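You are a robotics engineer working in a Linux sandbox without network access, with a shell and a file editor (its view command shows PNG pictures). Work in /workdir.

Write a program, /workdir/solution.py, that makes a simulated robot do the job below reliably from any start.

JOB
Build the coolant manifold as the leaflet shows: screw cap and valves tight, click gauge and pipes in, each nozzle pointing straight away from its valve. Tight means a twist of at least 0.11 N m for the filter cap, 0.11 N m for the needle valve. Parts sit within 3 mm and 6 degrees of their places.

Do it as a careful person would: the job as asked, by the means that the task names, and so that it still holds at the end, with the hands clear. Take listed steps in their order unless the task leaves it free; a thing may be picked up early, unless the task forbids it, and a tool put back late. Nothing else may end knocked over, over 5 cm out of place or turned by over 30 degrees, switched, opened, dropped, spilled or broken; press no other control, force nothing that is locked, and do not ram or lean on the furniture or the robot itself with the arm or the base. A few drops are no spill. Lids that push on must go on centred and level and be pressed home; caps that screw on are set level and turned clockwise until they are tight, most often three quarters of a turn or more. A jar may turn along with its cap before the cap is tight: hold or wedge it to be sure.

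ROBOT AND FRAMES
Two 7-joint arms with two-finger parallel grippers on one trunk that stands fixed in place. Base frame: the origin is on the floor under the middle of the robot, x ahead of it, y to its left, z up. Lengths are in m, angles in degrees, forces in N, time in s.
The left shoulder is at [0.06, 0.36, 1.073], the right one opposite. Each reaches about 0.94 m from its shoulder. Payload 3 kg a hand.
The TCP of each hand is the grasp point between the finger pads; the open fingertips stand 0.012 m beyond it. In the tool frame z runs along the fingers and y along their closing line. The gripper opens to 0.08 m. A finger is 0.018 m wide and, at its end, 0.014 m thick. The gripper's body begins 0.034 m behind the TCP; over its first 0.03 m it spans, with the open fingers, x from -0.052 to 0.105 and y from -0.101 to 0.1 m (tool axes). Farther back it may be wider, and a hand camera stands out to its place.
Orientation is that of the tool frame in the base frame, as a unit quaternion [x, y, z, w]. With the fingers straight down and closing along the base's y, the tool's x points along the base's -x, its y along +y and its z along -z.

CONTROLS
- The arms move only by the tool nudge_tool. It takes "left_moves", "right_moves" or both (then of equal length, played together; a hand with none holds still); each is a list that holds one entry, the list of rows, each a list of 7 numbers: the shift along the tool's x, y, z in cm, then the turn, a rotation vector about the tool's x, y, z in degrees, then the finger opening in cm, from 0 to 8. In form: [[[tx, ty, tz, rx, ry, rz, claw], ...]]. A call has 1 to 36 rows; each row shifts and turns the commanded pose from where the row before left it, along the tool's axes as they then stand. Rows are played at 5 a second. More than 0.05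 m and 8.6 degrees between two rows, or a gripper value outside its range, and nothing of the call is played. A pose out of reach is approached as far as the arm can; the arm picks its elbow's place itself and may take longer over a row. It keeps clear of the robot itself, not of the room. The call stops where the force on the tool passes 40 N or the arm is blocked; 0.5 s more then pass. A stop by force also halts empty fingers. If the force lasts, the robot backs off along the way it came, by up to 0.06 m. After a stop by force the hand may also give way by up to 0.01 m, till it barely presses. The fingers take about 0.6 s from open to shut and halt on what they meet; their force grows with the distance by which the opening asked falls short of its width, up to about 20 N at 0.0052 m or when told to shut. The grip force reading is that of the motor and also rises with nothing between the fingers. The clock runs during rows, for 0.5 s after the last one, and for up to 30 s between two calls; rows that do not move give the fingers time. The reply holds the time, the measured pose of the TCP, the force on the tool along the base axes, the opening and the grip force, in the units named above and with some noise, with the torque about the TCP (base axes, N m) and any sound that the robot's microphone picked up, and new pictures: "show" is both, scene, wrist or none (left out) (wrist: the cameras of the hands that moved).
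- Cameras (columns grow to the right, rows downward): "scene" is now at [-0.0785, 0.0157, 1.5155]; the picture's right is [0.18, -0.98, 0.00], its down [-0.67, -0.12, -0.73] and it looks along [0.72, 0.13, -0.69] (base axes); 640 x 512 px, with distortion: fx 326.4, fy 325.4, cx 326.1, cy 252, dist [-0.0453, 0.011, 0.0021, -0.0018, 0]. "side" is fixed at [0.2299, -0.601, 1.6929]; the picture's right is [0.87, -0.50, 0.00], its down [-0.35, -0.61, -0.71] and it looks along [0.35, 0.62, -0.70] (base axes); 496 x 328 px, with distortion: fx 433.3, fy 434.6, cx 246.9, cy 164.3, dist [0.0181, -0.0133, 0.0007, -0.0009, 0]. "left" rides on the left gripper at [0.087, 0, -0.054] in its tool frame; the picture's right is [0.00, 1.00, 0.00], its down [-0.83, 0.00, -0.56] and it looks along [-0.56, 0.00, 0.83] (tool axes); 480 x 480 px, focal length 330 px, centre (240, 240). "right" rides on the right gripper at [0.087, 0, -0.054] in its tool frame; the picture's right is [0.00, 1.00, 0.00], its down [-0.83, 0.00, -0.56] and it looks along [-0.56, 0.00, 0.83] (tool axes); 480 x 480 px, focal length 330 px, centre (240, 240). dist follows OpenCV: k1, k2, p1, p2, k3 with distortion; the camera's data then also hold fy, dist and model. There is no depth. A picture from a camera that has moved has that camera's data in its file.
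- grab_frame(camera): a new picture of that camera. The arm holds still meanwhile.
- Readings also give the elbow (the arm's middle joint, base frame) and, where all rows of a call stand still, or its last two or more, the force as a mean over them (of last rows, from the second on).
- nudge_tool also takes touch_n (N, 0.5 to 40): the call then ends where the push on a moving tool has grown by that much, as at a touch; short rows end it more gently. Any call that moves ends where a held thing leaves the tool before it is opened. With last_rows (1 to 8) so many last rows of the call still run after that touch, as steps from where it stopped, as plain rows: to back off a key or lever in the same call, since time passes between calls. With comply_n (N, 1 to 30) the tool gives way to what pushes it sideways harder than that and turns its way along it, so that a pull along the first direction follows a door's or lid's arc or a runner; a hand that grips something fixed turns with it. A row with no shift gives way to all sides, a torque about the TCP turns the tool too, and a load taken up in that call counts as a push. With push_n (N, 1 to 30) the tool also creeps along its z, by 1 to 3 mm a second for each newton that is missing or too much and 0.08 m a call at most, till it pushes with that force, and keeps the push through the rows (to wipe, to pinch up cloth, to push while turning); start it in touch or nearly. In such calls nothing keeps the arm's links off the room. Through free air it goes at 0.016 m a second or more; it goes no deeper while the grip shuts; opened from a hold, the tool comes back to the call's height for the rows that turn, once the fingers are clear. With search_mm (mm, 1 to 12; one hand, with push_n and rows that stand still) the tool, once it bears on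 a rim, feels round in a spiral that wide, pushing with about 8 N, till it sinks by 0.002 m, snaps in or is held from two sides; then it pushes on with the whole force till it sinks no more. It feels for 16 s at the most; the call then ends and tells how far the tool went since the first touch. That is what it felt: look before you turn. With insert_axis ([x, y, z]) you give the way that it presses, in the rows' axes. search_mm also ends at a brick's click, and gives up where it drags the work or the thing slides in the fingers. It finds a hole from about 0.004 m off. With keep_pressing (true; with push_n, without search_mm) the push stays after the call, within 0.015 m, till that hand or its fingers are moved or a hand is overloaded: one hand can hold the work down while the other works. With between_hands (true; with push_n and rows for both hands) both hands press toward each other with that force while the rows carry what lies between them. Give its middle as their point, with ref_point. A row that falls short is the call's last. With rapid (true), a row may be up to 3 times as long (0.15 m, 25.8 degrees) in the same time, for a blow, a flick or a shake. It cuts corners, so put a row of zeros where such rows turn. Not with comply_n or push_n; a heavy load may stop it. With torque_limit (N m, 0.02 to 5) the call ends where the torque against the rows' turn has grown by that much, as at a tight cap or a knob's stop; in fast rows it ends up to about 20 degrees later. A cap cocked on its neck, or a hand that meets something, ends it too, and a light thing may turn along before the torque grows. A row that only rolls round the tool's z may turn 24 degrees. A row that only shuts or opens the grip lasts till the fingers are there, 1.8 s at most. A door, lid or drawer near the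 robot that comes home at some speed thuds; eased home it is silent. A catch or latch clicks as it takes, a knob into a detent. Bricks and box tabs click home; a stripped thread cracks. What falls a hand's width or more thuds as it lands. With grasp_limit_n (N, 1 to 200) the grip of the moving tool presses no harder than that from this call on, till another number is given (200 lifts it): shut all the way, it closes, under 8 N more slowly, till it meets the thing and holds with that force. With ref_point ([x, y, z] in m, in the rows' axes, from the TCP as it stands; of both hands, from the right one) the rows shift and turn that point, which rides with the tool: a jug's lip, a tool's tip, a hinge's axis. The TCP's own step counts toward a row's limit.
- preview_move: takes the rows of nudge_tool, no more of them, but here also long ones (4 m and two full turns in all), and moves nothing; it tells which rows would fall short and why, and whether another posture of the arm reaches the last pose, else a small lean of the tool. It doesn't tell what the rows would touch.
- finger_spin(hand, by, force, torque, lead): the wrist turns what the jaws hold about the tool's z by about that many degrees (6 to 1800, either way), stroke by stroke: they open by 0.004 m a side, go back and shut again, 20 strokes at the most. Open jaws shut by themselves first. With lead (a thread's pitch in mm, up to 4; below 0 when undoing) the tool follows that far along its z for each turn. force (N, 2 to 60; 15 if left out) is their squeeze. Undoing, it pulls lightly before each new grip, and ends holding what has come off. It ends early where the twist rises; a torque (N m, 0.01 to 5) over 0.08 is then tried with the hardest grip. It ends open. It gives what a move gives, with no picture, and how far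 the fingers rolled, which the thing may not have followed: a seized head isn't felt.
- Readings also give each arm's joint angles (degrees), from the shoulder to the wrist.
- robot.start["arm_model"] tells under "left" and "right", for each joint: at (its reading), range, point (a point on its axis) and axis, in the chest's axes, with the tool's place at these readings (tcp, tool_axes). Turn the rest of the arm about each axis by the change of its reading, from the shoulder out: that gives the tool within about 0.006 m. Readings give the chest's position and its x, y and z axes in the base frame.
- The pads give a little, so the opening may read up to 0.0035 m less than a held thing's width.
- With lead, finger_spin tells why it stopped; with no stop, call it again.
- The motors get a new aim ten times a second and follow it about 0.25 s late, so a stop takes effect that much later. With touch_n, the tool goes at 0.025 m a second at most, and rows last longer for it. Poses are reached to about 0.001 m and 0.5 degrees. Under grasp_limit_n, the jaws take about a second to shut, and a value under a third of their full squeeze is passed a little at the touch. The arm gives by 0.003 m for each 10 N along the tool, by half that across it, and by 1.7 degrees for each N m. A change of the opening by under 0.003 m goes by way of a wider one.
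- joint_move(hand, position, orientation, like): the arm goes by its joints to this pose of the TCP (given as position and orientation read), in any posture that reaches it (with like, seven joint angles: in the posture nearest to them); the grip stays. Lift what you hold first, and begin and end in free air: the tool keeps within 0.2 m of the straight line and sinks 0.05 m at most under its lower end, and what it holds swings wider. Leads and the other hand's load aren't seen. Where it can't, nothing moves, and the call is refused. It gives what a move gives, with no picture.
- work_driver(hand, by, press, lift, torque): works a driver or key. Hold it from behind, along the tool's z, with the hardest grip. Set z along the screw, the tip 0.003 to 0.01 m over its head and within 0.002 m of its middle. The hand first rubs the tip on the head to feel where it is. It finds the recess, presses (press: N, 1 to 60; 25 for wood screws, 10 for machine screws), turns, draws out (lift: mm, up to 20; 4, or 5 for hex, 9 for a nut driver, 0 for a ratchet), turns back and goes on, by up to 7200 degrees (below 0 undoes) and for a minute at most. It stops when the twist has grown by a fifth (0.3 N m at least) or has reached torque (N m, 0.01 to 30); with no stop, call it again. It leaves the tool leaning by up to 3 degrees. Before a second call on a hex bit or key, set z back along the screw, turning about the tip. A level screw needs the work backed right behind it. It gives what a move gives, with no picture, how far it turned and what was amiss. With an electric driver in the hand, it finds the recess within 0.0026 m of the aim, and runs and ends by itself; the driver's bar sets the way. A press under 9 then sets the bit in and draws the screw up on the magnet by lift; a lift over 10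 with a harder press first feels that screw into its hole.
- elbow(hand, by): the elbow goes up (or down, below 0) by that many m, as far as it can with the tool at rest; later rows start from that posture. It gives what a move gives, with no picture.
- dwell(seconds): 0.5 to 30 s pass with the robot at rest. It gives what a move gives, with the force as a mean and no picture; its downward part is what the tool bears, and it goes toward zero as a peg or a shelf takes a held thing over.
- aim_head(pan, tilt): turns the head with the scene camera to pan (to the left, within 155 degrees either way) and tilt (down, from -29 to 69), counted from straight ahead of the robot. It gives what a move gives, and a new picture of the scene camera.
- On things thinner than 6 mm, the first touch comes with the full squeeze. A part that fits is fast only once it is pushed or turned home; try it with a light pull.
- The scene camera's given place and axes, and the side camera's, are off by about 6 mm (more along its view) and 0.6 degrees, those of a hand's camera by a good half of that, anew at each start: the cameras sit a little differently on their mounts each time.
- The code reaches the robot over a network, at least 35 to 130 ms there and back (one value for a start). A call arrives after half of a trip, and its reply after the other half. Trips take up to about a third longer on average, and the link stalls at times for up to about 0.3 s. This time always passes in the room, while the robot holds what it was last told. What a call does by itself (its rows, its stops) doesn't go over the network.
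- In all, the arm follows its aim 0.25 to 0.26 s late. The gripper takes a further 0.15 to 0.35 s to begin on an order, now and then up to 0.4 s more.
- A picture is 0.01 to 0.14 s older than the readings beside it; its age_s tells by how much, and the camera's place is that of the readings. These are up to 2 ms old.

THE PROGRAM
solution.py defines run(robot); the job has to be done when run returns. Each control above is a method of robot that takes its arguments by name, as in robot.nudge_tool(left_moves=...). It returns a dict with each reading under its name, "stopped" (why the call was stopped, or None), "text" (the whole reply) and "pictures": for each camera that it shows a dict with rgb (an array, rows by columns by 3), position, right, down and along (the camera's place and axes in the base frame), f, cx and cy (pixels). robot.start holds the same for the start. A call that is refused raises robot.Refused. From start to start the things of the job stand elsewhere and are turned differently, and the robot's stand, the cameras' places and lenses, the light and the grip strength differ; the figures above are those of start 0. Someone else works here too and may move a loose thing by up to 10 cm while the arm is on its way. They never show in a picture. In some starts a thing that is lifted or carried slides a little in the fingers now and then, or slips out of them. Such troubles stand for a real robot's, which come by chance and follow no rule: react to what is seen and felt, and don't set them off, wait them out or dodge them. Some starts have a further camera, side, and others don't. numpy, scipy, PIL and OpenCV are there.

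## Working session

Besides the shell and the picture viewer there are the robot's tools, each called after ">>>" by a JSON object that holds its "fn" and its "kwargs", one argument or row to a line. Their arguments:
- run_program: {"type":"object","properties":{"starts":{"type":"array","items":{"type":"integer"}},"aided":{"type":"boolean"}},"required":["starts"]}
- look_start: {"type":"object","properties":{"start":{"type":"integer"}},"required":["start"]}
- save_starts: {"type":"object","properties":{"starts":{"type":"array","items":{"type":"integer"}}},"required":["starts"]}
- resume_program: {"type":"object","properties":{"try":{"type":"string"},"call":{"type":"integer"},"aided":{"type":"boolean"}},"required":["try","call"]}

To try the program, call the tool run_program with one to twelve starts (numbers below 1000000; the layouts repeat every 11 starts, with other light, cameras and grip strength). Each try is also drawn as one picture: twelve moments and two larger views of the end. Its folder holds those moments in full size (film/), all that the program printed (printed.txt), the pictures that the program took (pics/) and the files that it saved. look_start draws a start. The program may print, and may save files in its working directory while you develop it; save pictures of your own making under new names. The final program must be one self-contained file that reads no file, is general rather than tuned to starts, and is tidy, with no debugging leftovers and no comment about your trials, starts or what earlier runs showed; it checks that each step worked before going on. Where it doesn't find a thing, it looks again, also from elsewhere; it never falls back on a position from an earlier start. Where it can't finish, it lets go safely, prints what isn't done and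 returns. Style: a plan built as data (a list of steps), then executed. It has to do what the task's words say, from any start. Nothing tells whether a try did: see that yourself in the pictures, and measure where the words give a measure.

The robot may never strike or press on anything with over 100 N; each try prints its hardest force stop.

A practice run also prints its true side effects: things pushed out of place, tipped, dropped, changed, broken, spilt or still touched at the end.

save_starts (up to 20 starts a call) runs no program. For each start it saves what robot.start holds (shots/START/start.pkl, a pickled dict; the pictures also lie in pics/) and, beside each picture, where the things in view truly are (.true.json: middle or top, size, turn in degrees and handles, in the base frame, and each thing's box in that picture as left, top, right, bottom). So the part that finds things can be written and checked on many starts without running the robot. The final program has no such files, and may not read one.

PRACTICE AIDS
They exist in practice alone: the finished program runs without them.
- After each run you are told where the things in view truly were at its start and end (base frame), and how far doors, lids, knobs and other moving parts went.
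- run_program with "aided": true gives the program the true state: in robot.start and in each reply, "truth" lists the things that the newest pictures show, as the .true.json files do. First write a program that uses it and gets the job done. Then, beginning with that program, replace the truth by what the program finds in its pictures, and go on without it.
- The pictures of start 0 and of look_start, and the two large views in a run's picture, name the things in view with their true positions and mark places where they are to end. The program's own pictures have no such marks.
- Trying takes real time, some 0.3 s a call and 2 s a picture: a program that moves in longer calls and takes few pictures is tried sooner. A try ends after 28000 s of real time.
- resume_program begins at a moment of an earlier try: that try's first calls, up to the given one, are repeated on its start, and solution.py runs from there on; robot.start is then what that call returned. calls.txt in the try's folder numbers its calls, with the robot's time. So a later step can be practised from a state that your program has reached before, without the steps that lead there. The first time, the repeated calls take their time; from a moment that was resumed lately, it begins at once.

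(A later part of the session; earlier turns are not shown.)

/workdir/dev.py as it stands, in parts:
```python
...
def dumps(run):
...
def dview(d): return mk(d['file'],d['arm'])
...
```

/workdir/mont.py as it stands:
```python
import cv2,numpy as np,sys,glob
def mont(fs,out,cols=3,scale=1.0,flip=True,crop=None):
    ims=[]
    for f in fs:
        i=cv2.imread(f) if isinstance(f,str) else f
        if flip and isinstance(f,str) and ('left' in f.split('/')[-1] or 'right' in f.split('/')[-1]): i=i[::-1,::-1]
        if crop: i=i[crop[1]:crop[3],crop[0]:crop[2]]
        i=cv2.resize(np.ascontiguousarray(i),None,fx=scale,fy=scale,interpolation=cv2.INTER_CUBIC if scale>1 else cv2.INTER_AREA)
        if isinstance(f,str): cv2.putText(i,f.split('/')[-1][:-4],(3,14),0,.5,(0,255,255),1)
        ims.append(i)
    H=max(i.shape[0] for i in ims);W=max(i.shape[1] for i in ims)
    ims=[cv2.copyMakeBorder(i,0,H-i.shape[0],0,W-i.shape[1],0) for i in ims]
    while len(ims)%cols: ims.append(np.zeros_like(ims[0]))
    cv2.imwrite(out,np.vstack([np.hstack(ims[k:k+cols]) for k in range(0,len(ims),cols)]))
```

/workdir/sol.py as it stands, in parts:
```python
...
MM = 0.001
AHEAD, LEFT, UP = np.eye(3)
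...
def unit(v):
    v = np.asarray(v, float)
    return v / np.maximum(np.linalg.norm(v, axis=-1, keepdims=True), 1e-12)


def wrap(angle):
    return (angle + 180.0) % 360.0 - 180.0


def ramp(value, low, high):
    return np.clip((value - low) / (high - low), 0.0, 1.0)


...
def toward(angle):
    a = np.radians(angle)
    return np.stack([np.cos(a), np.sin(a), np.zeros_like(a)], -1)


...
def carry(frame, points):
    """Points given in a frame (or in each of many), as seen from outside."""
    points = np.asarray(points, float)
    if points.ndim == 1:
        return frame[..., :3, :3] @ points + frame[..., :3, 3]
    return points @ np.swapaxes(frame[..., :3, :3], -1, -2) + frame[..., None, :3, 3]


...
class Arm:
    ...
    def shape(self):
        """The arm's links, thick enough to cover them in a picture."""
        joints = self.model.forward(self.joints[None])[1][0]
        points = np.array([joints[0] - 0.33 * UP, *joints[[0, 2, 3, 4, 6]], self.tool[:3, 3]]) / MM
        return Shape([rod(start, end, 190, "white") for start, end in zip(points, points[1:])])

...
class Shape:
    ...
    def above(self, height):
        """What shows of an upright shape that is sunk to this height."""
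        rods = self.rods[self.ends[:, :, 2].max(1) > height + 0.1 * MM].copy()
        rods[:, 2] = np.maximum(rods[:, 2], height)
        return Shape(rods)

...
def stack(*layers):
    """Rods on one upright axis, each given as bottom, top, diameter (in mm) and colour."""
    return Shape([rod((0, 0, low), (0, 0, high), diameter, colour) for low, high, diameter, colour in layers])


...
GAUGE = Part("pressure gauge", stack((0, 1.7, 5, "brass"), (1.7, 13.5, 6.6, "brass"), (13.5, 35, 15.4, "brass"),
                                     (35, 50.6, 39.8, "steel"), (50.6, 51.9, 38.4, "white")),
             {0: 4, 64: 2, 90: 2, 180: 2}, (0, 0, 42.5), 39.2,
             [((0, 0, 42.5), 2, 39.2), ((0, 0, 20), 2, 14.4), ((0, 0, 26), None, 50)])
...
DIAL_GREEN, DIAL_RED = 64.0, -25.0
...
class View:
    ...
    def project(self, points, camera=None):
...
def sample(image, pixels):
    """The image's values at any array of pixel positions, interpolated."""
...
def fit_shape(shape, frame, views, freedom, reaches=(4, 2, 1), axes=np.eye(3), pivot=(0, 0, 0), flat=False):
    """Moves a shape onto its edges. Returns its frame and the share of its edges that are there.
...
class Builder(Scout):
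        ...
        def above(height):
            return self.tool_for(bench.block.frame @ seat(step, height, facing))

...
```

>>> {"fn": "run_program", "kwargs": {
  "starts": [104,105,106,107,108,109,110,111,112,113,114,115]
}}

```text
start 104: the program ran to its end; ended at 1041 s after 358 calls; force stops 0; side effects: none; picture: runs/025_start104/film.png
truly, at the start (base frame, m): manifold block middle [0.568, -0.491, 0.759], turned -138.0 degrees; gauze strainer middle [0.653, -0.541, 0.764], turned -110.0 degrees; filter cap middle [0.364, -0.544, 0.756], turned -75.0 degrees; pressure gauge middle [0.901, -0.134, 0.766], turned -32.0 degrees; needle valve middle [0.53, -0.295, 0.758], turned -35.0 degrees; short nozzle pipe middle [0.438, -0.7, 0.784], turned 48.0 degrees; needle valve middle [0.602, -0.262, 0.758], turned -37.0 degrees; middle nozzle pipe middle [0.414, -0.738, 0.797], turned 73.0 degrees; needle valve middle [0.559, -0.375, 0.758], turned -153.0 degrees; tall nozzle pipe middle [0.47, -0.65, 0.809], turned 58.0 degrees; valve holder middle [0.76, -0.251, 0.75], turned -135.0 degrees; pipe holder middle [0.42, -0.684, 0.753], turned -122.0 degrees
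truly, at the end (base frame, m): manifold block middle [0.584, -0.461, 0.759], turned -168.0 degrees; gauze strainer middle [0.658, -0.445, 0.77], turned -113.0 degrees; filter cap middle [0.657, -0.445, 0.786], turned -70.0 degrees; pressure gauge middle [0.608, -0.456, 0.784], turned -167.0 degrees; needle valve middle [0.524, -0.493, 0.779], turned -67.0 degrees; short nozzle pipe middle [0.556, -0.425, 0.788], turned -166.0 degrees; needle valve middle [0.478, -0.503, 0.779], turned 146.0 degrees; middle nozzle pipe middle [0.511, -0.435, 0.8], turned -167.0 degrees; needle valve middle [0.57, -0.483, 0.779], turned -151.0 degrees; tall nozzle pipe middle [0.466, -0.445, 0.813], turned -168.0 degrees

start 105: the program ran to its end; ended at 1160 s after 399 calls; force stops 0; side effects: none; picture: runs/025_start105/film.png
truly, at the start (base frame, m): manifold block middle [0.819, 0.23, 0.759], turned -3.0 degrees; gauze strainer middle [0.8, 0.11, 0.764], turned -111.0 degrees; filter cap middle [0.676, -0.212, 0.756], turned -61.0 degrees; pressure gauge middle [0.8, 0.636, 0.766], turned 129.0 degrees; needle valve middle [0.595, 0.381, 0.758], turned -175.0 degrees; short nozzle pipe middle [0.897, -0.022, 0.784], turned 93.0 degrees; needle valve middle [0.626, 0.076, 0.758], turned 5.0 degrees; middle nozzle pipe middle [0.908, -0.065, 0.797], turned 118.0 degrees; needle valve middle [0.647, 0.348, 0.758], turned -8.0 degrees; tall nozzle pipe middle [0.885, 0.036, 0.809], turned 103.0 degrees; pipe holder middle [0.874, -0.023, 0.753], turned -77.0 degrees
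truly, at the end (base frame, m): manifold block middle [0.692, 0.159, 0.759], turned 105.0 degrees; gauze strainer middle [0.712, 0.087, 0.77], turned -113.0 degrees; filter cap middle [0.712, 0.087, 0.786], turned 129.0 degrees; pressure gauge middle [0.699, 0.135, 0.784], turned 106.0 degrees; needle valve middle [0.646, 0.263, 0.779], turned -178.0 degrees; short nozzle pipe middle [0.727, 0.188, 0.788], turned 105.0 degrees; needle valve middle [0.67, 0.172, 0.779], turned 14.0 degrees; middle nozzle pipe middle [0.715, 0.233, 0.8], turned 106.0 degrees; needle valve middle [0.658, 0.218, 0.779], turned 4.0 degrees; tall nozzle pipe middle [0.703, 0.278, 0.813], turned 104.0 degrees

start 106: the program ran to its end; ended at 1114 s after 372 calls; force stops 0; side effects: none; picture: runs/025_start106/film.png
truly, at the start (base frame, m): manifold block middle [0.893, 0.127, 0.759], turned 103.0 degrees; gauze strainer middle [0.641, 0.205, 0.764], turned -109.0 degrees; filter cap middle [0.721, 0.075, 0.756], turned -150.0 degrees; pressure gauge middle [0.757, 0.554, 0.766], turned 15.0 degrees; needle valve middle [0.655, 0.36, 0.758], turned -93.0 degrees; short nozzle pipe middle [0.798, -0.194, 0.784], turned 43.0 degrees; needle valve middle [0.741, 0.252, 0.758], turned 143.0 degrees; middle nozzle pipe middle [0.772, -0.23, 0.797], turned 68.0 degrees; needle valve middle [0.622, 0.003, 0.758], turned -89.0 degrees; tall nozzle pipe middle [0.835, -0.147, 0.809], turned 53.0 degrees; valve holder middle [0.765, 0.41, 0.75], turned -90.0 degrees
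truly, at the end (base frame, m): manifold block middle [0.678, -0.03, 0.759], turned 75.0 degrees; gauze strainer middle [0.658, -0.102, 0.77], turned -125.0 degrees; filter cap middle [0.658, -0.102, 0.786], turned -157.0 degrees; pressure gauge middle [0.671, -0.054, 0.784], turned 74.0 degrees; needle valve middle [0.666, -0.007, 0.779], turned -106.0 degrees; short nozzle pipe middle [0.722, -0.023, 0.788], turned 75.0 degrees; needle valve middle [0.678, 0.038, 0.779], turned 127.0 degrees; middle nozzle pipe middle [0.735, 0.022, 0.8], turned 74.0 degrees; needle valve middle [0.69, 0.083, 0.779], turned -128.0 degrees; tall nozzle pipe middle [0.747, 0.067, 0.813], turned 74.0 degrees

start 107: the program ran to its end; ended at 1101 s after 361 calls; force stops 0; side effects: none; picture: runs/025_start107/film.png
truly, at the start (base frame, m): manifold block middle [0.735, 0.112, 0.759], turned -99.0 degrees; gauze strainer middle [0.58, 0.16, 0.764], turned -31.0 degrees; filter cap middle [0.631, -0.125, 0.756], turned 101.0 degrees; pressure gauge middle [0.813, 0.533, 0.766], turned -103.0 degrees; needle valve middle [0.609, 0.224, 0.758], turned -111.0 degrees; short nozzle pipe middle [0.783, -0.192, 0.784], turned 41.0 degrees; needle valve middle [0.83, 0.175, 0.758], turned 66.0 degrees; middle nozzle pipe middle [0.755, -0.227, 0.797], turned 67.0 degrees; needle valve middle [0.627, 0.491, 0.758], turned -131.0 degrees; tall nozzle pipe middle [0.82, -0.146, 0.809], turned 52.0 degrees; valve holder middle [0.715, 0.41, 0.75], turned -90.0 degrees
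truly, at the end (base frame, m): manifold block middle [0.681, 0.099, 0.759], turned -122.0 degrees; gauze strainer middle [0.721, 0.162, 0.77], turned -33.0 degrees; filter cap middle [0.72, 0.162, 0.786], turned 121.0 degrees; pressure gauge middle [0.694, 0.12, 0.784], turned -124.0 degrees; needle valve middle [0.686, 0.073, 0.779], turned -105.0 degrees; short nozzle pipe middle [0.636, 0.104, 0.788], turned -120.0 degrees; needle valve middle [0.661, 0.034, 0.779], turned 100.0 degrees; middle nozzle pipe middle [0.611, 0.064, 0.8], turned -121.0 degrees; needle valve middle [0.637, -0.006, 0.779], turned -123.0 degrees; tall nozzle pipe middle [0.587, 0.025, 0.813], turned -122.0 degrees

start 108: the program ran to its end; ended at 1157 s after 421 calls; force stops 0; side effects: none; picture: runs/025_start108/film.png
truly, at the start (base frame, m): manifold block middle [0.717, 0.013, 0.759], turned 178.0 degrees; gauze strainer middle [0.679, -0.078, 0.764], turned -94.0 degrees; filter cap middle [0.82, 0.153, 0.756], turned -38.0 degrees; pressure gauge middle [0.644, 0.23, 0.766], turned 140.0 degrees; needle valve middle [0.849, 0.494, 0.758], turned 127.0 degrees; short nozzle pipe middle [0.793, -0.151, 0.784], turned 57.0 degrees; needle valve middle [0.579, 0.173, 0.758], turned 75.0 degrees; middle nozzle pipe middle [0.775, -0.192, 0.797], turned 82.0 degrees; needle valve middle [0.665, 0.131, 0.758], turned 7.0 degrees; tall nozzle pipe middle [0.817, -0.097, 0.809], turned 67.0 degrees; valve holder middle [0.715, 0.41, 0.75], turned -90.0 degrees
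truly, at the end (base frame, m): manifold block middle [0.666, 0.023, 0.759], turned -138.0 degrees; gauze strainer middle [0.721, 0.074, 0.77], turned -96.0 degrees; filter cap middle [0.721, 0.073, 0.786], turned -64.0 degrees; pressure gauge middle [0.684, 0.04, 0.784], turned -144.0 degrees; needle valve middle [0.595, -0.066, 0.779], turned 132.0 degrees; short nozzle pipe middle [0.624, 0.041, 0.788], turned -137.0 degrees; needle valve middle [0.63, -0.035, 0.779], turned 80.0 degrees; middle nozzle pipe middle [0.589, 0.009, 0.8], turned -136.0 degrees; needle valve middle [0.664, -0.003, 0.779], turned 11.0 degrees; tall nozzle pipe middle [0.555, -0.023, 0.813], turned -137.0 degrees

start 109: the program ran to its end; ended at 1123 s after 356 calls; force stops 0; side effects: none; picture: runs/025_start109/film.png
truly, at the start (base frame, m): manifold block middle [0.81, 0.129, 0.759], turned 89.0 degrees; gauze strainer middle [0.697, 0.1, 0.764], turned 64.0 degrees; filter cap middle [0.746, -0.274, 0.756], turned -28.0 degrees; pressure gauge middle [0.646, 0.173, 0.766], turned 17.0 degrees; needle valve middle [0.591, 0.402, 0.758], turned -16.0 degrees; short nozzle pipe middle [0.781, -0.143, 0.784], turned 87.0 degrees; needle valve middle [0.788, 0.563, 0.749], turned -37.0 degrees; middle nozzle pipe middle [0.787, -0.187, 0.797], turned 112.0 degrees; needle valve middle [0.679, 0.306, 0.749], turned 128.0 degrees; tall nozzle pipe middle [0.775, -0.084, 0.809], turned 97.0 degrees; valve holder middle [0.742, 0.431, 0.75], turned -120.0 degrees
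truly, at the end (base frame, m): manifold block middle [0.612, -0.071, 0.759], turned 92.0 degrees; gauze strainer middle [0.614, -0.146, 0.77], turned 66.0 degrees; filter cap middle [0.614, -0.145, 0.786], turned 139.0 degrees; pressure gauge middle [0.613, -0.095, 0.784], turned 91.0 degrees; needle valve middle [0.592, -0.006, 0.779], turned 16.0 degrees; short nozzle pipe middle [0.652, -0.051, 0.788], turned 93.0 degrees; needle valve middle [0.591, 0.041, 0.779], turned -63.0 degrees; middle nozzle pipe middle [0.651, -0.005, 0.8], turned 91.0 degrees; needle valve middle [0.593, -0.053, 0.779], turned 70.0 degrees; tall nozzle pipe middle [0.65, 0.043, 0.813], turned 92.0 degrees

start 110: the program ran to its end; ended at 1028 s after 314 calls; force stops 0; side effects: none; picture: runs/025_start110/film.png
truly, at the start (base frame, m): manifold block middle [0.812, 0.05, 0.759], turned -175.0 degrees; gauze strainer middle [0.706, 0.13, 0.764], turned -93.0 degrees; filter cap middle [0.628, -0.117, 0.756], turned -142.0 degrees; pressure gauge middle [0.867, 0.367, 0.766], turned 159.0 degrees; needle valve middle [0.606, 0.369, 0.758], turned -80.0 degrees; short nozzle pipe middle [0.834, -0.161, 0.784], turned 90.0 degrees; needle valve middle [0.745, 0.214, 0.758], turned -138.0 degrees; middle nozzle pipe middle [0.842, -0.205, 0.797], turned 116.0 degrees; needle valve middle [0.664, 0.127, 0.758], turned -8.0 degrees; tall nozzle pipe middle [0.824, -0.103, 0.809], turned 101.0 degrees; valve holder middle [0.715, 0.41, 0.75], turned -90.0 degrees; pipe holder middle [0.81, -0.161, 0.753], turned -79.0 degrees
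truly, at the end (base frame, m): manifold block middle [0.715, 0.047, 0.759], turned -136.0 degrees; gauze strainer middle [0.77, 0.099, 0.77], turned -91.0 degrees; filter cap middle [0.769, 0.099, 0.786], turned -141.0 degrees; pressure gauge middle [0.733, 0.064, 0.784], turned -138.0 degrees; needle valve middle [0.646, -0.044, 0.779], turned -78.0 degrees; short nozzle pipe middle [0.673, 0.063, 0.788], turned -134.0 degrees; needle valve middle [0.68, -0.011, 0.779], turned -138.0 degrees; middle nozzle pipe middle [0.639, 0.031, 0.8], turned -135.0 degrees; needle valve middle [0.714, 0.021, 0.779], turned -20.0 degrees; tall nozzle pipe middle [0.606, -0.001, 0.813], turned -136.0 degrees

start 111: the program ran to its end; ended at 1049 s after 345 calls; force stops 0; side effects: none; picture: runs/025_start111/film.png
truly, at the start (base frame, m): manifold block middle [0.714, 0.155, 0.759], turned 162.0 degrees; gauze strainer middle [0.703, -0.018, 0.764], turned 169.0 degrees; filter cap middle [0.666, -0.261, 0.756], turned 77.0 degrees; pressure gauge middle [0.677, 0.57, 0.766], turned 41.0 degrees; needle valve middle [0.592, 0.494, 0.758], turned -171.0 degrees; short nozzle pipe middle [0.896, -0.091, 0.784], turned 60.0 degrees; needle valve middle [0.622, 0.323, 0.758], turned -34.0 degrees; middle nozzle pipe middle [0.88, -0.132, 0.797], turned 85.0 degrees; needle valve middle [0.737, 0.554, 0.758], turned -68.0 degrees; tall nozzle pipe middle [0.917, -0.035, 0.809], turned 70.0 degrees
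truly, at the end (base frame, m): manifold block middle [0.625, 0.08, 0.759], turned 76.0 degrees; gauze strainer middle [0.608, 0.007, 0.77], turned 171.0 degrees; filter cap middle [0.608, 0.008, 0.786], turned 86.0 degrees; pressure gauge middle [0.619, 0.056, 0.784], turned 76.0 degrees; needle valve middle [0.623, 0.148, 0.779], turned -169.0 degrees; short nozzle pipe middle [0.669, 0.089, 0.788], turned 77.0 degrees; needle valve middle [0.612, 0.102, 0.779], turned -32.0 degrees; middle nozzle pipe middle [0.68, 0.134, 0.8], turned 77.0 degrees; needle valve middle [0.634, 0.194, 0.779], turned -66.0 degrees; tall nozzle pipe middle [0.691, 0.181, 0.813], turned 78.0 degrees

start 112: the program ran to its end; ended at 1290 s after 456 calls; force stops 0; side effects: none; picture: runs/025_start112/film.png
truly, at the start (base frame, m): manifold block middle [0.832, 0.109, 0.759], turned 176.0 degrees; gauze strainer middle [0.623, 0.033, 0.764], turned -80.0 degrees; filter cap middle [0.653, -0.202, 0.756], turned -8.0 degrees; pressure gauge middle [0.69, 0.196, 0.766], turned -127.0 degrees; needle valve middle [0.624, 0.511, 0.758], turned 42.0 degrees; short nozzle pipe middle [0.844, -0.048, 0.784], turned 116.0 degrees; needle valve middle [0.743, 0.271, 0.758], turned 70.0 degrees; middle nozzle pipe middle [0.871, -0.084, 0.797], turned 142.0 degrees; needle valve middle [0.653, 0.455, 0.758], turned 44.0 degrees; tall nozzle pipe middle [0.81, 0.0, 0.809], turned 126.0 degrees; valve holder middle [0.715, 0.41, 0.75], turned -90.0 degrees
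truly, at the end (base frame, m): manifold block middle [0.726, 0.121, 0.759], turned 180.0 degrees; gauze strainer middle [0.801, 0.12, 0.77], turned -170.0 degrees; filter cap middle [0.801, 0.121, 0.786], turned -47.0 degrees; pressure gauge middle [0.751, 0.121, 0.784], turned -179.0 degrees; needle valve middle [0.614, 0.103, 0.779], turned -41.0 degrees; short nozzle pipe middle [0.707, 0.162, 0.788], turned -177.0 degrees; needle valve middle [0.708, 0.103, 0.779], turned -12.0 degrees; middle nozzle pipe middle [0.66, 0.162, 0.8], turned -178.0 degrees; needle valve middle [0.661, 0.103, 0.779], turned -3.0 degrees; tall nozzle pipe middle [0.614, 0.162, 0.813], turned -179.0 degrees
  setback: the middle nozzle pipe doesn't go into its hole

start 113: the program ran to its end; ended at 1167 s after 376 calls; force stops 0; side effects: none; picture: runs/025_start113/film.png
truly, at the start (base frame, m): manifold block middle [0.8, 0.18, 0.759], turned 31.0 degrees; gauze strainer middle [0.607, -0.288, 0.764], turned 23.0 degrees; filter cap middle [0.677, -0.052, 0.756], turned -157.0 degrees; pressure gauge middle [0.741, 0.487, 0.754], turned 16.0 degrees; needle valve middle [0.618, 0.167, 0.758], turned 151.0 degrees; short nozzle pipe middle [0.824, -0.15, 0.784], turned 60.0 degrees; needle valve middle [0.721, 0.015, 0.758], turned -173.0 degrees; middle nozzle pipe middle [0.809, -0.192, 0.797], turned 85.0 degrees; needle valve middle [0.838, 0.422, 0.758], turned -77.0 degrees; tall nozzle pipe middle [0.845, -0.094, 0.809], turned 70.0 degrees; valve holder middle [0.669, 0.435, 0.75], turned -105.0 degrees
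truly, at the end (base frame, m): manifold block middle [0.578, -0.035, 0.759], turned 91.0 degrees; gauze strainer middle [0.579, -0.11, 0.77], turned 24.0 degrees; filter cap middle [0.579, -0.11, 0.786], turned -147.0 degrees; pressure gauge middle [0.578, -0.06, 0.784], turned 92.0 degrees; needle valve middle [0.559, 0.03, 0.779], turned 145.0 degrees; short nozzle pipe middle [0.619, -0.015, 0.788], turned 92.0 degrees; needle valve middle [0.56, -0.017, 0.779], turned 88.0 degrees; middle nozzle pipe middle [0.618, 0.031, 0.8], turned 91.0 degrees; needle valve middle [0.558, 0.077, 0.779], turned -36.0 degrees; tall nozzle pipe middle [0.617, 0.078, 0.813], turned 91.0 degrees
  setback: the left arm stopped: stopped in row 31 (left hand): the held thing left the tool

start 114: the program ran to its end; ended at 1045 s after 341 calls; force stops 0; side effects: none; picture: runs/025_start114/film.png
truly, at the start (base frame, m): manifold block middle [0.728, 0.068, 0.759], turned 4.0 degrees; gauze strainer middle [0.648, -0.119, 0.764], turned 104.0 degrees; filter cap middle [0.607, -0.24, 0.756], turned -135.0 degrees; pressure gauge middle [0.606, 0.436, 0.766], turned 54.0 degrees; needle valve middle [0.848, 0.313, 0.758], turned -81.0 degrees; short nozzle pipe middle [0.834, -0.178, 0.784], turned 56.0 degrees; needle valve middle [0.773, 0.142, 0.758], turned 139.0 degrees; middle nozzle pipe middle [0.816, -0.219, 0.797], turned 81.0 degrees; needle valve middle [0.789, 0.276, 0.758], turned 162.0 degrees; tall nozzle pipe middle [0.859, -0.124, 0.809], turned 66.0 degrees; valve holder middle [0.715, 0.41, 0.75], turned -90.0 degrees
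truly, at the end (base frame, m): manifold block middle [0.645, 0.078, 0.759], turned 92.0 degrees; gauze strainer middle [0.647, 0.004, 0.77], turned 109.0 degrees; filter cap middle [0.648, 0.004, 0.786], turned -123.0 degrees; pressure gauge middle [0.646, 0.054, 0.784], turned 92.0 degrees; needle valve middle [0.622, 0.19, 0.779], turned -13.0 degrees; short nozzle pipe middle [0.685, 0.098, 0.788], turned 92.0 degrees; needle valve middle [0.626, 0.096, 0.779], turned 142.0 degrees; middle nozzle pipe middle [0.683, 0.145, 0.8], turned 93.0 degrees; needle valve middle [0.624, 0.143, 0.779], turned -177.0 degrees; tall nozzle pipe middle [0.681, 0.192, 0.813], turned 92.0 degrees
  setback: the left arm stopped: stopped in row 16 (left hand): the held thing left the tool

start 115: the program ran to its end; ended at 964 s after 285 calls; force stops 0; side effects: none; picture: runs/025_start115/film.png
truly, at the start (base frame, m): manifold block middle [0.568, -0.491, 0.759], turned -138.0 degrees; gauze strainer middle [0.653, -0.541, 0.764], turned -110.0 degrees; filter cap middle [0.364, -0.544, 0.756], turned -75.0 degrees; pressure gauge middle [0.901, -0.134, 0.766], turned -32.0 degrees; needle valve middle [0.53, -0.295, 0.758], turned -35.0 degrees; short nozzle pipe middle [0.438, -0.7, 0.784], turned 48.0 degrees; needle valve middle [0.602, -0.262, 0.758], turned -37.0 degrees; middle nozzle pipe middle [0.414, -0.738, 0.797], turned 73.0 degrees; needle valve middle [0.559, -0.375, 0.758], turned -153.0 degrees; tall nozzle pipe middle [0.47, -0.65, 0.809], turned 58.0 degrees; pipe holder middle [0.42, -0.684, 0.753], turned -122.0 degrees; leaflet middle [0.797, -0.631, 0.873], turned -134.0 degrees; valve holder middle [0.76, -0.251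, 0.75], turned -135.0 degrees
truly, at the end (base frame, m): manifold block middle [0.625, -0.447, 0.759], turned -169.0 degrees; gauze strainer middle [0.699, -0.432, 0.77], turned -113.0 degrees; filter cap middle [0.698, -0.432, 0.786], turned -44.0 degrees; pressure gauge middle [0.649, -0.442, 0.784], turned -171.0 degrees; needle valve middle [0.564, -0.477, 0.779], turned -27.0 degrees; short nozzle pipe middle [0.599, -0.41, 0.788], turned -168.0 degrees; needle valve middle [0.518, -0.486, 0.779], turned -36.0 degrees; middle nozzle pipe middle [0.553, -0.419, 0.8], turned -168.0 degrees; needle valve middle [0.61, -0.468, 0.779], turned -152.0 degrees; tall nozzle pipe middle [0.506, -0.429, 0.813], turned -168.0 degrees; blue tape gun middle [0.382, 0.614, 0.769], turned 55.0 degrees
```

```bash
cd /workdir; for s in 104 105 106 107 108 109 110 111 112 113 114 115; do echo -n "$s: "; awk '/Done: screw the third/{on=1} /Done: click the gauge/{on=0} on' runs/025_start$s/log.txt | grep "gauge 0\|grasp\|held\| off \|check" | sed 's/^ *[0-9]* //; s/pressure gauge//; s/\[[-0-9.]* [-0-9.]* [-0-9.]* y/[y/g; s/ t0.0//g' | tr '\n' '|' | cut -c1-330; echo; done
```

```text
104:  0.595 [y0.0] [y0.0]| 0.55 [y-30.0] [y-30.0]|grasp 2.47 right 40 True 0.0392|held 0.775 0.602 [0.1, 0.0, -4.1] 0|check 0.606 [y-166.1] [y-166.1]|off -0.000979 4.34e-14|

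105:  0.629 [y0.0] [y0.0]| 0.647 [y130.0] [y130.0]|grasp 0.684 left 10 True 0.0392|held 0.748 0.774 [-0.0, -0.1, 0.2] 0|check 0.541 [y75.9] [y75.9]|off -0.0018 -31| 0.633 [y74.9] [y74.9]| 0.698 [y76.9 t0.3] [y76.9]|grasp 4.56e-09 left 0.321 True 0.0392|held 0.722 0.767 [0.0, -0.0, -0.1] 0|check 0.517 [y105.8] [y105.8]|off -0.000246 2

106:  0.571 [y0.0] [y0.0]| 0.628 [y13.0] [y13.0]|grasp 1.01e-08 left 0 True 0.0392|held 0.792 0.794 [0.0, 0.1, -0.1] 0|check 0.6 [y90.5] [y90.5]|off -0.000322 -1|

107:  0.666 [y0.0] [y0.0]| 0.675 [y-103.0] [y-103.0]|grasp 0.41 left 0 True 0.0392|held 0.825 0.82 [0.0, -0.0, -0.1] 0|check 0.558 [y-166.4] [y-166.4]|off -0.00211 -47| 0.733 [y-168.4] [y-168.4]| 0.729 [y-168.4 t0.4] [y-168.4]|grasp 6.65e-09 left 0.357 True 0.0392|held 0.776 0.797 [0.1, 0.0, -0.1] 0|check 0.541 [y-121.4] [y-121.4]|of

108:  0.528 [y0.0] [y0.0]| 0.547 [y144.0] [y144.0]|grasp 3.76e-09 left 0 True 0.0392|held 0.619 0.792 [0.1, -0.1, -0.0] 8.54e-07|check 0.525 [y-136.7] [y-136.7]|off 9.64e-05 -6|

109:  0.558 [y0.0] [y0.0]| 0.571 [y22.0] [y22.0]|grasp 6.9e-09 left 0 True 0.0392|held 0.713 0.789 [0.0, -0.0, 0.0] 0|check 0.555 [y92.0] [y92.0]|off -0.000448 -1|

110:  0.771 [y0.0] [y0.0]| 0.726 [y160.0] [y160.0]|grasp 0.88 left 20 True 0.0392|held 0.776 0.796 [0.0, -0.1, 0.2] 0|check 0.73 [y-136.1] [y-136.1]|off -0.000437 -5.06e-14|

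111:  0.596 [y0.0] [y0.0]| 0.622 [y42.0] [y42.0]|grasp 2.85e-09 left 0 True 0.0392|held 0.796 0.793 [0.0, 0.0, 0.0] 0|check 0.523 [y77.4] [y77.4]|off -0.000783 -1|

112:  0.586 [y0.0] [y0.0]| 0.572 [y-126.0] [y-126.0]|grasp 2.71e-08 left 0 True 0.0392|held 0.718 0.725 [0.0, 0.0, -0.1] 0|check 0.485 [y-47.7] [y-47.7]|off -0.00244 43| 0.604 [y-49.7] [y-49.7]| 0.684 [y-48.7 t0.3] [y-48.7]|grasp 2.41e-08 left 0.303 True 0.0392|held 0.75 0.744 [0.0, -0.0, -0.1] 0|check 0.607 [y-92.4] [y-92.4]|off 0.0

113:  0.609 [y80.3 t64.7] [y79.8 t64.0]| 0.636 [y79.9 t64.6] [y80.3 t64.7]|grasp 2.71 left 23.2 False 0.0392|held 0.796 0.792 [0.1, -0.1, -3.8] 1.21e-06|check 0.562 [y136.8] [y136.8]|off -0.00158 -37| 0.676 [y54.8] [y54.8]| 0.733 [y53.8 t0.5] [y53.8]|grasp 4.42e-09 left 0.499 True 0.0392|held 0.702 0.83 [-0.0, -0.0, 0.0] 0|check 0.56

114:  0.656 [y0.0] [y0.0]| 0.66 [y54.0] [y54.0]|grasp 8.11e-09 left 0 True 0.0392|held 0.764 0.741 [0.1, -0.1, -0.1] 0|check 0.543 [y92.9] [y92.9]|off -0.000303 -1|

115:  0.589 [y0.0] [y0.0]| 0.56 [y-30.0] [y-30.0]|grasp 2.51 right 40 True 0.0392|held 0.661 0.645 [0.1, 0.1, -0.9] 0|check 0.532 [y-167.9] [y-167.9]|off -0.00041 -3|
```

```bash
cd /workdir; awk '/Done: click the short/{on=1} /Done: click the middle/{on=0} on' runs/025_start112/log.txt | grep -v "go joints\|feel" | cut -c1-140; for s in 104 105 106 107 108 109 110 111 112 113 114 115; do python ev.py 025_start$s "." 200 | grep -o "in [0-9.]* [a-z ]*h[0-9]*" | sed 's/in //; s/ snap /s/' | tr '\n' ','; echo; done
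```

```text
1248 Done: click the short pipe in
1248 go right [812.4 -81.3 942.6 y153.1 t168.0] [942] 1
1252 elbow [39.0, 53.0, -29.0, 66.0, 28.0, 55.0, 35.0] 1.05e+03
1253 ELBOW [35.0, 51.0, -22.0, 66.0, 21.0, 54.0, 38.0] None 1.05e+03
1254 middle nozzle pipe 0.611 [857.6 -103.4 746.3 y54.1 t0.2] [856.5 -103.9 746.3 y52.4 t0.2]
1254 go right [859.2 -101.3 881.9 y-125.9 t155.0] [881] 1
1258 middle nozzle pipe 0.687 [856.2 -103.5 746.8 y52.5 t0.6] [857.6 -103.4 746.3 y54.1 t0.2]
1258 grasp 1.58 right 24.9 True 0.0072
1271 closed 0.664 0.0072 22.3 [0.4, 0.3, 0.0] 0.0289
1275 go right [660.4 138.8 886.5 y-89.0 t154.8] [883, 884, 885, 885, 915, 914, 913] 33
1288 held 0.638 0.664 [0.0, 0.0, -2.5] 0
1289 block 0.605 [711.1 120.9 740.0 y-178.7 t0.0] [710.5 119.8 740.0 y-179.0 t0.0]
1289 foot 0.58 [-0.4, -1.1, -0.0]
1298 hop (0, 0) 27.2 [0.2, 0.3] [0.4, 1.1]
1300 foot 0.536 [-0.3, -0.6, 0.0]
1306 hop (0.7, 0) 27 [1.1, -0.3] [1.0, 0.6]
1309 foot 0.571 [-0.5, -0.3, 0.0]
1319 hop (-0.7, 0) 27.1 [0.3, 0.1] [-0.2, 0.3]
1321 foot 0.505 [-0.7, -0.1, -0.0]
1327 hop (2, 0) 26.5 [3.4, 0.0] [2.7, 0.1]
1329 foot 0.564 [-1.0, 0.2, -0.0]
1340 hop (-2, 0) 27.1 [-1.1, -1.3] [-1.0, -0.2]
1342 foot 0.474 [-1.1, 0.1, 0.0]
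1354 hop (0.6, 1.2) 26.7 [2.4, 0.9] [1.7, 1.1]
1357 foot 0.562 [-1.1, 0.0, 0.0]
1367 hop (-0.6, -1.2) 26.8 [1.2, -1.4] [0.5, -1.2]
1369 foot 0.533 [-1.3, 0.2, 0.0]
1374 hop (3.4, 0) 26.1 [5.4, -0.6] [4.7, -0.2]
1381 press None [-0.13, 0.79, 6.06] 
1381 down 25.8 0
1393 press None [0.13, 1.2, 5.96] 
1393 down 26.3 4
1406 press None [-0.37, -0.2, 6.28] 
1406 down 26.6 -4
1419 press None [0.02, 1.61, 6.06] 
1419 down 25.2 8
1434 press None [0.34, -0.5, 6.18] 
1434 down 26.3 -8
1434 in 26.3 
1437 SETBACK the middle nozzle pipe doesn't go into its hole
1439 go right [668.6 79.4 982.7 y-144.2 t180.0] [903, 918, 918, 922, 928, 952, 982] 14
1447 held 0.736 0.664 [1.7, 0.2, -0.3] 0.639
1447 block 0.748 [709.8 119.5 740.0 y-179.1 t0.0] [711.1 120.9 740.0 y-178.7 t0.0]
1448 go right [660.0 135.9 888.5 y-89.1 t154.1] [982, 952, 928, 921, 917, 915, 888] 13
1453 elbow [20.0, 49.0, 22.0, 81.0, 9.0, 38.0, -64.0] 1.2e+03
1455 ELBOW [35.0, 47.0, 3.0, 80.0, 29.0, 41.0, -75.0] None 1.2e+03
1457 held 0.713 0.664 [0.0, -0.0, 0.2] 1.21e-06
1457 block 0.592 [711.3 120.8 740.0 y-178.7 t0.0] [709.8 119.5 740.0 y-179.1 t0.0]
1457 foot 0.555 [0.3, -0.5, 0.0]
1464 hop (0, 0) 28.9 [-0.0, -0.5] [-0.3, 0.5]
1467 foot 0.548 [-0.3, 0.1, -0.0]
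1472 hop (0.7, 0) 22.2 [1.4, 0.0] [1.0, -0.1]
1476 down 9.18 0
1476 in 9.18 snap
1479 go right [639.2 126.7 923.1 y-93.4 t168.0] [923] 1
1482 block 0.66 [711.2 121.5 740.0 y-179.3 t0.0] [711.3 120.8 740.0 y-178.7 t0.0]
1482 check 0.749 [661.0 138.9 749.2 y92.7 t0.0] [660.9 138.9 750.0 y90.7 t0.0]
1482 off -0.000834 1.99
5.98 h0,5.42 h0,34 h0,24 h0,24 h0,23 h0,13sh1,8.93sh4,9.47sh2,8.75sh2,
5.71 h0,34 h0,24 h0,23 h0,23 h0,19 h1,18sh1,9.11sh4,9.56sh2,8.97sh1,
6.31 h0,34 h0,24 h0,23 h0,23 h0,18sh1,9.12sh4,9.48sh1,9.44sh2,
6.16 h0,34 h0,23 h0,24 h0,24 h0,21 h1,18sh1,9.2sh2,9.95sh1,9.01sh2,
5.87 h0,5.46 h0,34 h0,24 h0,23 h0,23 h0,18sh1,8.05sh12,9.28sh1,9sh2,
5.93 h0,36 h0,24 h0,23 h0,22 h0,18sh3,9.13sh1,9.35sh1,8.97sh1,
5.44 h0,34 h0,24 h0,24 h0,23 h0,18sh1,8.94sh1,9.43sh1,8.43sh1,
5.88 h0,34 h0,23 h0,24 h0,23 h0,17sh1,9.45sh2,9.34sh1,9.71sh1,
5.99 h0,36 h0,24 h0,24 h0,23 h0,22 h1,17sh2,8.66sh2,26 h8,9.18sh2,9.93sh1,
6.02 h0,34 h0,24 h0,23 h0,24 h0,21 h1,18sh1,9.66sh1,9.48sh1,9.01sh1,
5.96 h0,34 h0,24 h0,24 h0,24 h0,18sh1,9.71sh1,9.43sh1,9.49sh1,
6.2 h0,34 h0,23 h0,24 h0,24 h0,17sh1,8.74sh2,9.64sh1,9.33sh1,
```

View /workdir/runs/025_start108/film.png

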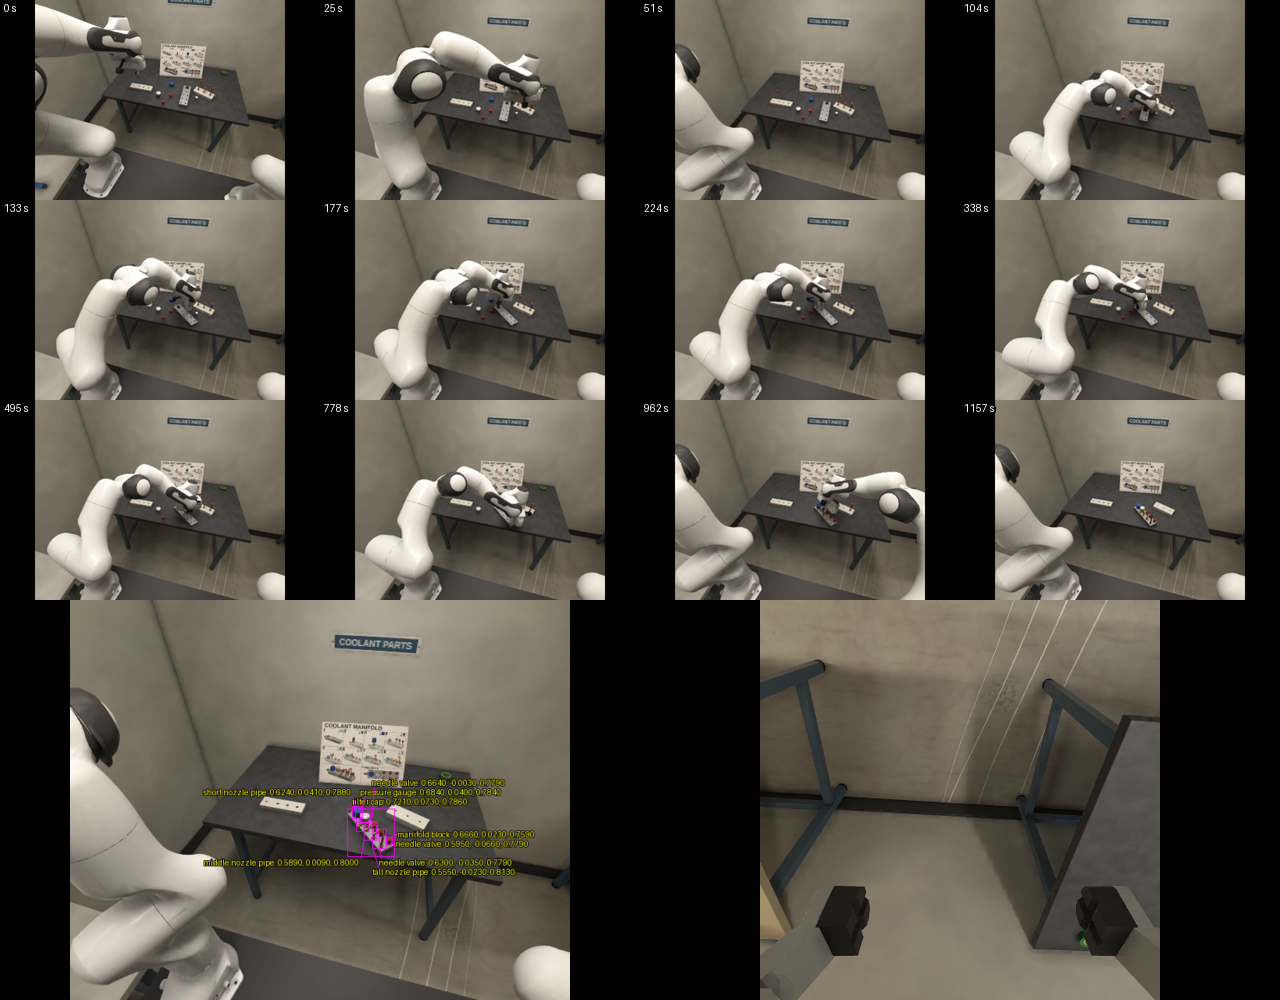

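```bash
cd /workdir; cat > t7.py <<'E'
from dev import *
import sol
def rd(frame,views):
    angles = np.arange(0, 360, 1.0)
    ring = toward(angles)[:, None] * np.linspace(10, 15, 6)[:, None] * MM + GAUGE.box[1, 2] * UP
    fits = [fit_shape(GAUGE.shape.above(34 * MM), frame, [view], [1, 1, 0, 0, 0, 0], (2, 1, 0.7)) for view in views]
    dials=[f[0] for f in fits]
    tint = sum(sample(view.tone, view.project(carry(dial, ring)))[..., 1].mean(1) for view, dial in zip(views, dials))
    spokes = angles - angles[:, None]
    arcs = ramp(20 - abs(wrap(spokes - DIAL_RED)), -3, 3) - ramp(45 - abs(wrap(spokes - DIAL_GREEN)), -3, 3)
    likeness = unit(arcs - arcs.mean()) @ unit(tint - tint.mean())
    return float(wrap(angles[likeness.argmax()])), round(float(likeness.max()),2), dials[0]
ims=[]
for s in range(104,116):
  o=[]
  for d in dumps(f'runs/025_start{s}'):
    if d['kind']!='pressure gauge': continue
    v=dview(d); F=d['frame'] if d['tag']=='check' else v.tool@d['frame']
    a,l,D=rd(F,[v]); o.append(f"{d['tag']} {a:.0f} {l}")
    if s in(108,109,115): 
        g=np.stack(np.meshgrid(np.linspace(-24,24,160),np.linspace(24,-24,160)),-1)*MM
        P=carry(D,np.dstack([g,np.full(g.shape[:2],GAUGE.box[1,2])]))
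        ims.append(np.ascontiguousarray(sample(np.float32(v.rgb),v.project(P))[:,:,::-1].astype(np.uint8)))
  print(s,' | '.join(o))
mont(ims,'/tmp/a.png',9,1)
E
OMP_NUM_THREADS=1 python t7.py; for s in 104 108; do awk '/grasp/{on=1} /Done: put/{exit} on' runs/025_start$s/log.txt | grep -v "go \|feel" | cut -c1-120; done; grep -h -m1 " off " runs/025_start*/log.txt | awk '{printf "%s ", $3}'
```

```text
104 closed -3 0.87 | held 1 0.89 | check 0 0.96
105 closed 2 0.96 | held 0 0.98 | check -1 0.97 | closed -1 0.99 | held -2 0.97 | check 2 0.96
106 closed 1 0.98 | held 1 0.97 | check 0 0.99
107 closed 1 0.96 | held 1 0.95 | check -2 0.98 | closed 0 0.97 | held 1 0.99 | check -1 0.96
108 closed -3 0.97 | held -3 0.99 | check -6 0.99
109 closed -2 0.88 | held -1 0.97 | check -1 0.98
110 closed 1 0.93 | held 1 0.97 | check -1 0.98
111 closed 1 0.93 | held 0 0.95 | check 0 0.96
112 closed -1 0.95 | held -1 0.95 | check -1 0.93 | closed 0 0.98 | held 0 0.97 | check 1 0.98
113 closed -78 0.94 | held -82 0.91 | check -83 0.92 | closed -2 0.96 | held -1 0.97 | check 1 0.93
114 closed 2 0.86 | held 1 0.92 | check -1 0.96
115 closed 4 0.91 | held 3 0.89 | check -3 0.98
 199 grasp 0.298 right 0 True 0.0216
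 208 closed 0.835 0.0218 20.2 [0.2, 0.0, -0.0] 0.0274
 219 held 0.761 0.835 [-0.0, -0.0, -0.1] 0
 219 block 0.821 [582.7 -459.6 740.0 y-165.5 t0.0] [582.3 -459.2 740.0 y-165.5 t0.0]
 228 down 5.98
 228 in 5.98 
 235 block 0.731 [582.7 -459.5 740.0 y-165.5 t0.0] [582.7 -459.6 740.0 y-165.5 t0.0]
 235 check 0.452 [669.9 -436.9 749.8 y-0.5 t0.0] [669.8 -437.0 746.0 y-0.5 t0.0]
 235 off 0.00379 165
 238 gauze strainer 0.562 [669.1 -435.9 749.8 y-0.5 t0.0] [669.9 -436.9 749.8 y-0.5 t0.0]
 242 elbow [-28.0, 32.0, 22.0, 112.0, -18.0, 39.0, -69.0] 200
 243 ELBOW [-19.0, 31.0, 13.0, 113.0, -10.0, 38.0, -75.0] None 202
 244 gauze strainer 0.484 [670.4 -437.1 748.9 y-0.5 t0.1] [669.1 -435.9 749.8 y-0.5 t0.0]
 244 grasp 0.125 right 0.115 True 0.0216
 255 closed 0.577 0.0216 19.6 [0.2, 0.0, 0.0] 0.012
 263 held 0.715 0.577 [0.0, -0.0, -3.3] 1.21e-06
 263 block 0.803 [583.4 -460.0 740.0 y-165.6 t0.0] [582.7 -459.5 740.0 y-165.5 t0.0]
 270 down 36.5
 275 press stopped in row 10 (right hand): it sank and bears again, or is held from two sides; the commanded pose is now
 275 searched 5.42 : [0.0, 0.0002, -0.0298] chest
 275 in 5.42 
 281 block 0.757 [583.2 -459.9 740.0 y-165.6 t0.0] [583.4 -460.0 740.0 y-165.6 t0.0]
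 281 check 0.569 [670.3 -437.8 746.8 y-0.6 t0.0] [670.4 -437.6 746.0 y-0.6 t0.0]
 281 off 0.000818 165
 200 grasp 0.123 left 0 True 0.0216
 206 closed 0.667 0.0212 41.4 [0.3, -0.1, -0.0] 0.00934
 214 held 0.706 0.667 [-0.0, -0.0, -0.2] 0
 214 block 0.771 [659.9 10.2 740.0 y-134.4 t0.0] [659.5 10.1 740.0 y-134.5 t0.0]
 228 down 5.87
 228 in 5.87 
 235 block 0.709 [660.0 9.9 740.0 y-134.4 t0.0] [659.9 10.2 740.0 y-134.4 t0.0]
 235 check 0.44 [722.9 74.1 749.7 y0.6 t0.0] [722.9 74.3 746.0 y0.6 t0.0]
 235 off 0.00366 135
 239 gauze strainer 0.51 [721.4 72.8 749.7 y0.6 t0.0] [722.9 74.1 749.7 y0.6 t0.0]
 243 gauze strainer 0.426 [722.8 73.1 748.8 y0.6 t0.2] [721.4 72.8 749.7 y0.6 t0.0]
 243 grasp 0.138 left 0.184 True 0.0216
 251 closed 0.534 0.0214 41.5 [-0.2, -0.2, 0.0] 0.00458
 259 held 0.704 0.534 [0.0, 0.2, -3.2] 8.54e-07
 259 block 0.763 [659.9 9.9 740.0 y-134.4 t0.0] [660.0 9.9 740.0 y-134.4 t0.0]
 268 down 5.46
 268 in 5.46 
 274 block 0.724 [659.8 9.9 740.0 y-134.4 t0.0] [659.9 9.9 740.0 y-134.4 t0.0]
 274 check 0.509 [722.6 74.2 745.9 y0.6 t0.0] [722.8 74.3 746.0 y0.6 t0.0]
 274 off -0.000116 135
0.00379 0.000851 8.4e-05 0.000947 0.00366 7.05e-05 -5.27e-06 -0.000714 -0.000228 0.000512 -0.000561 0.00086 
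```

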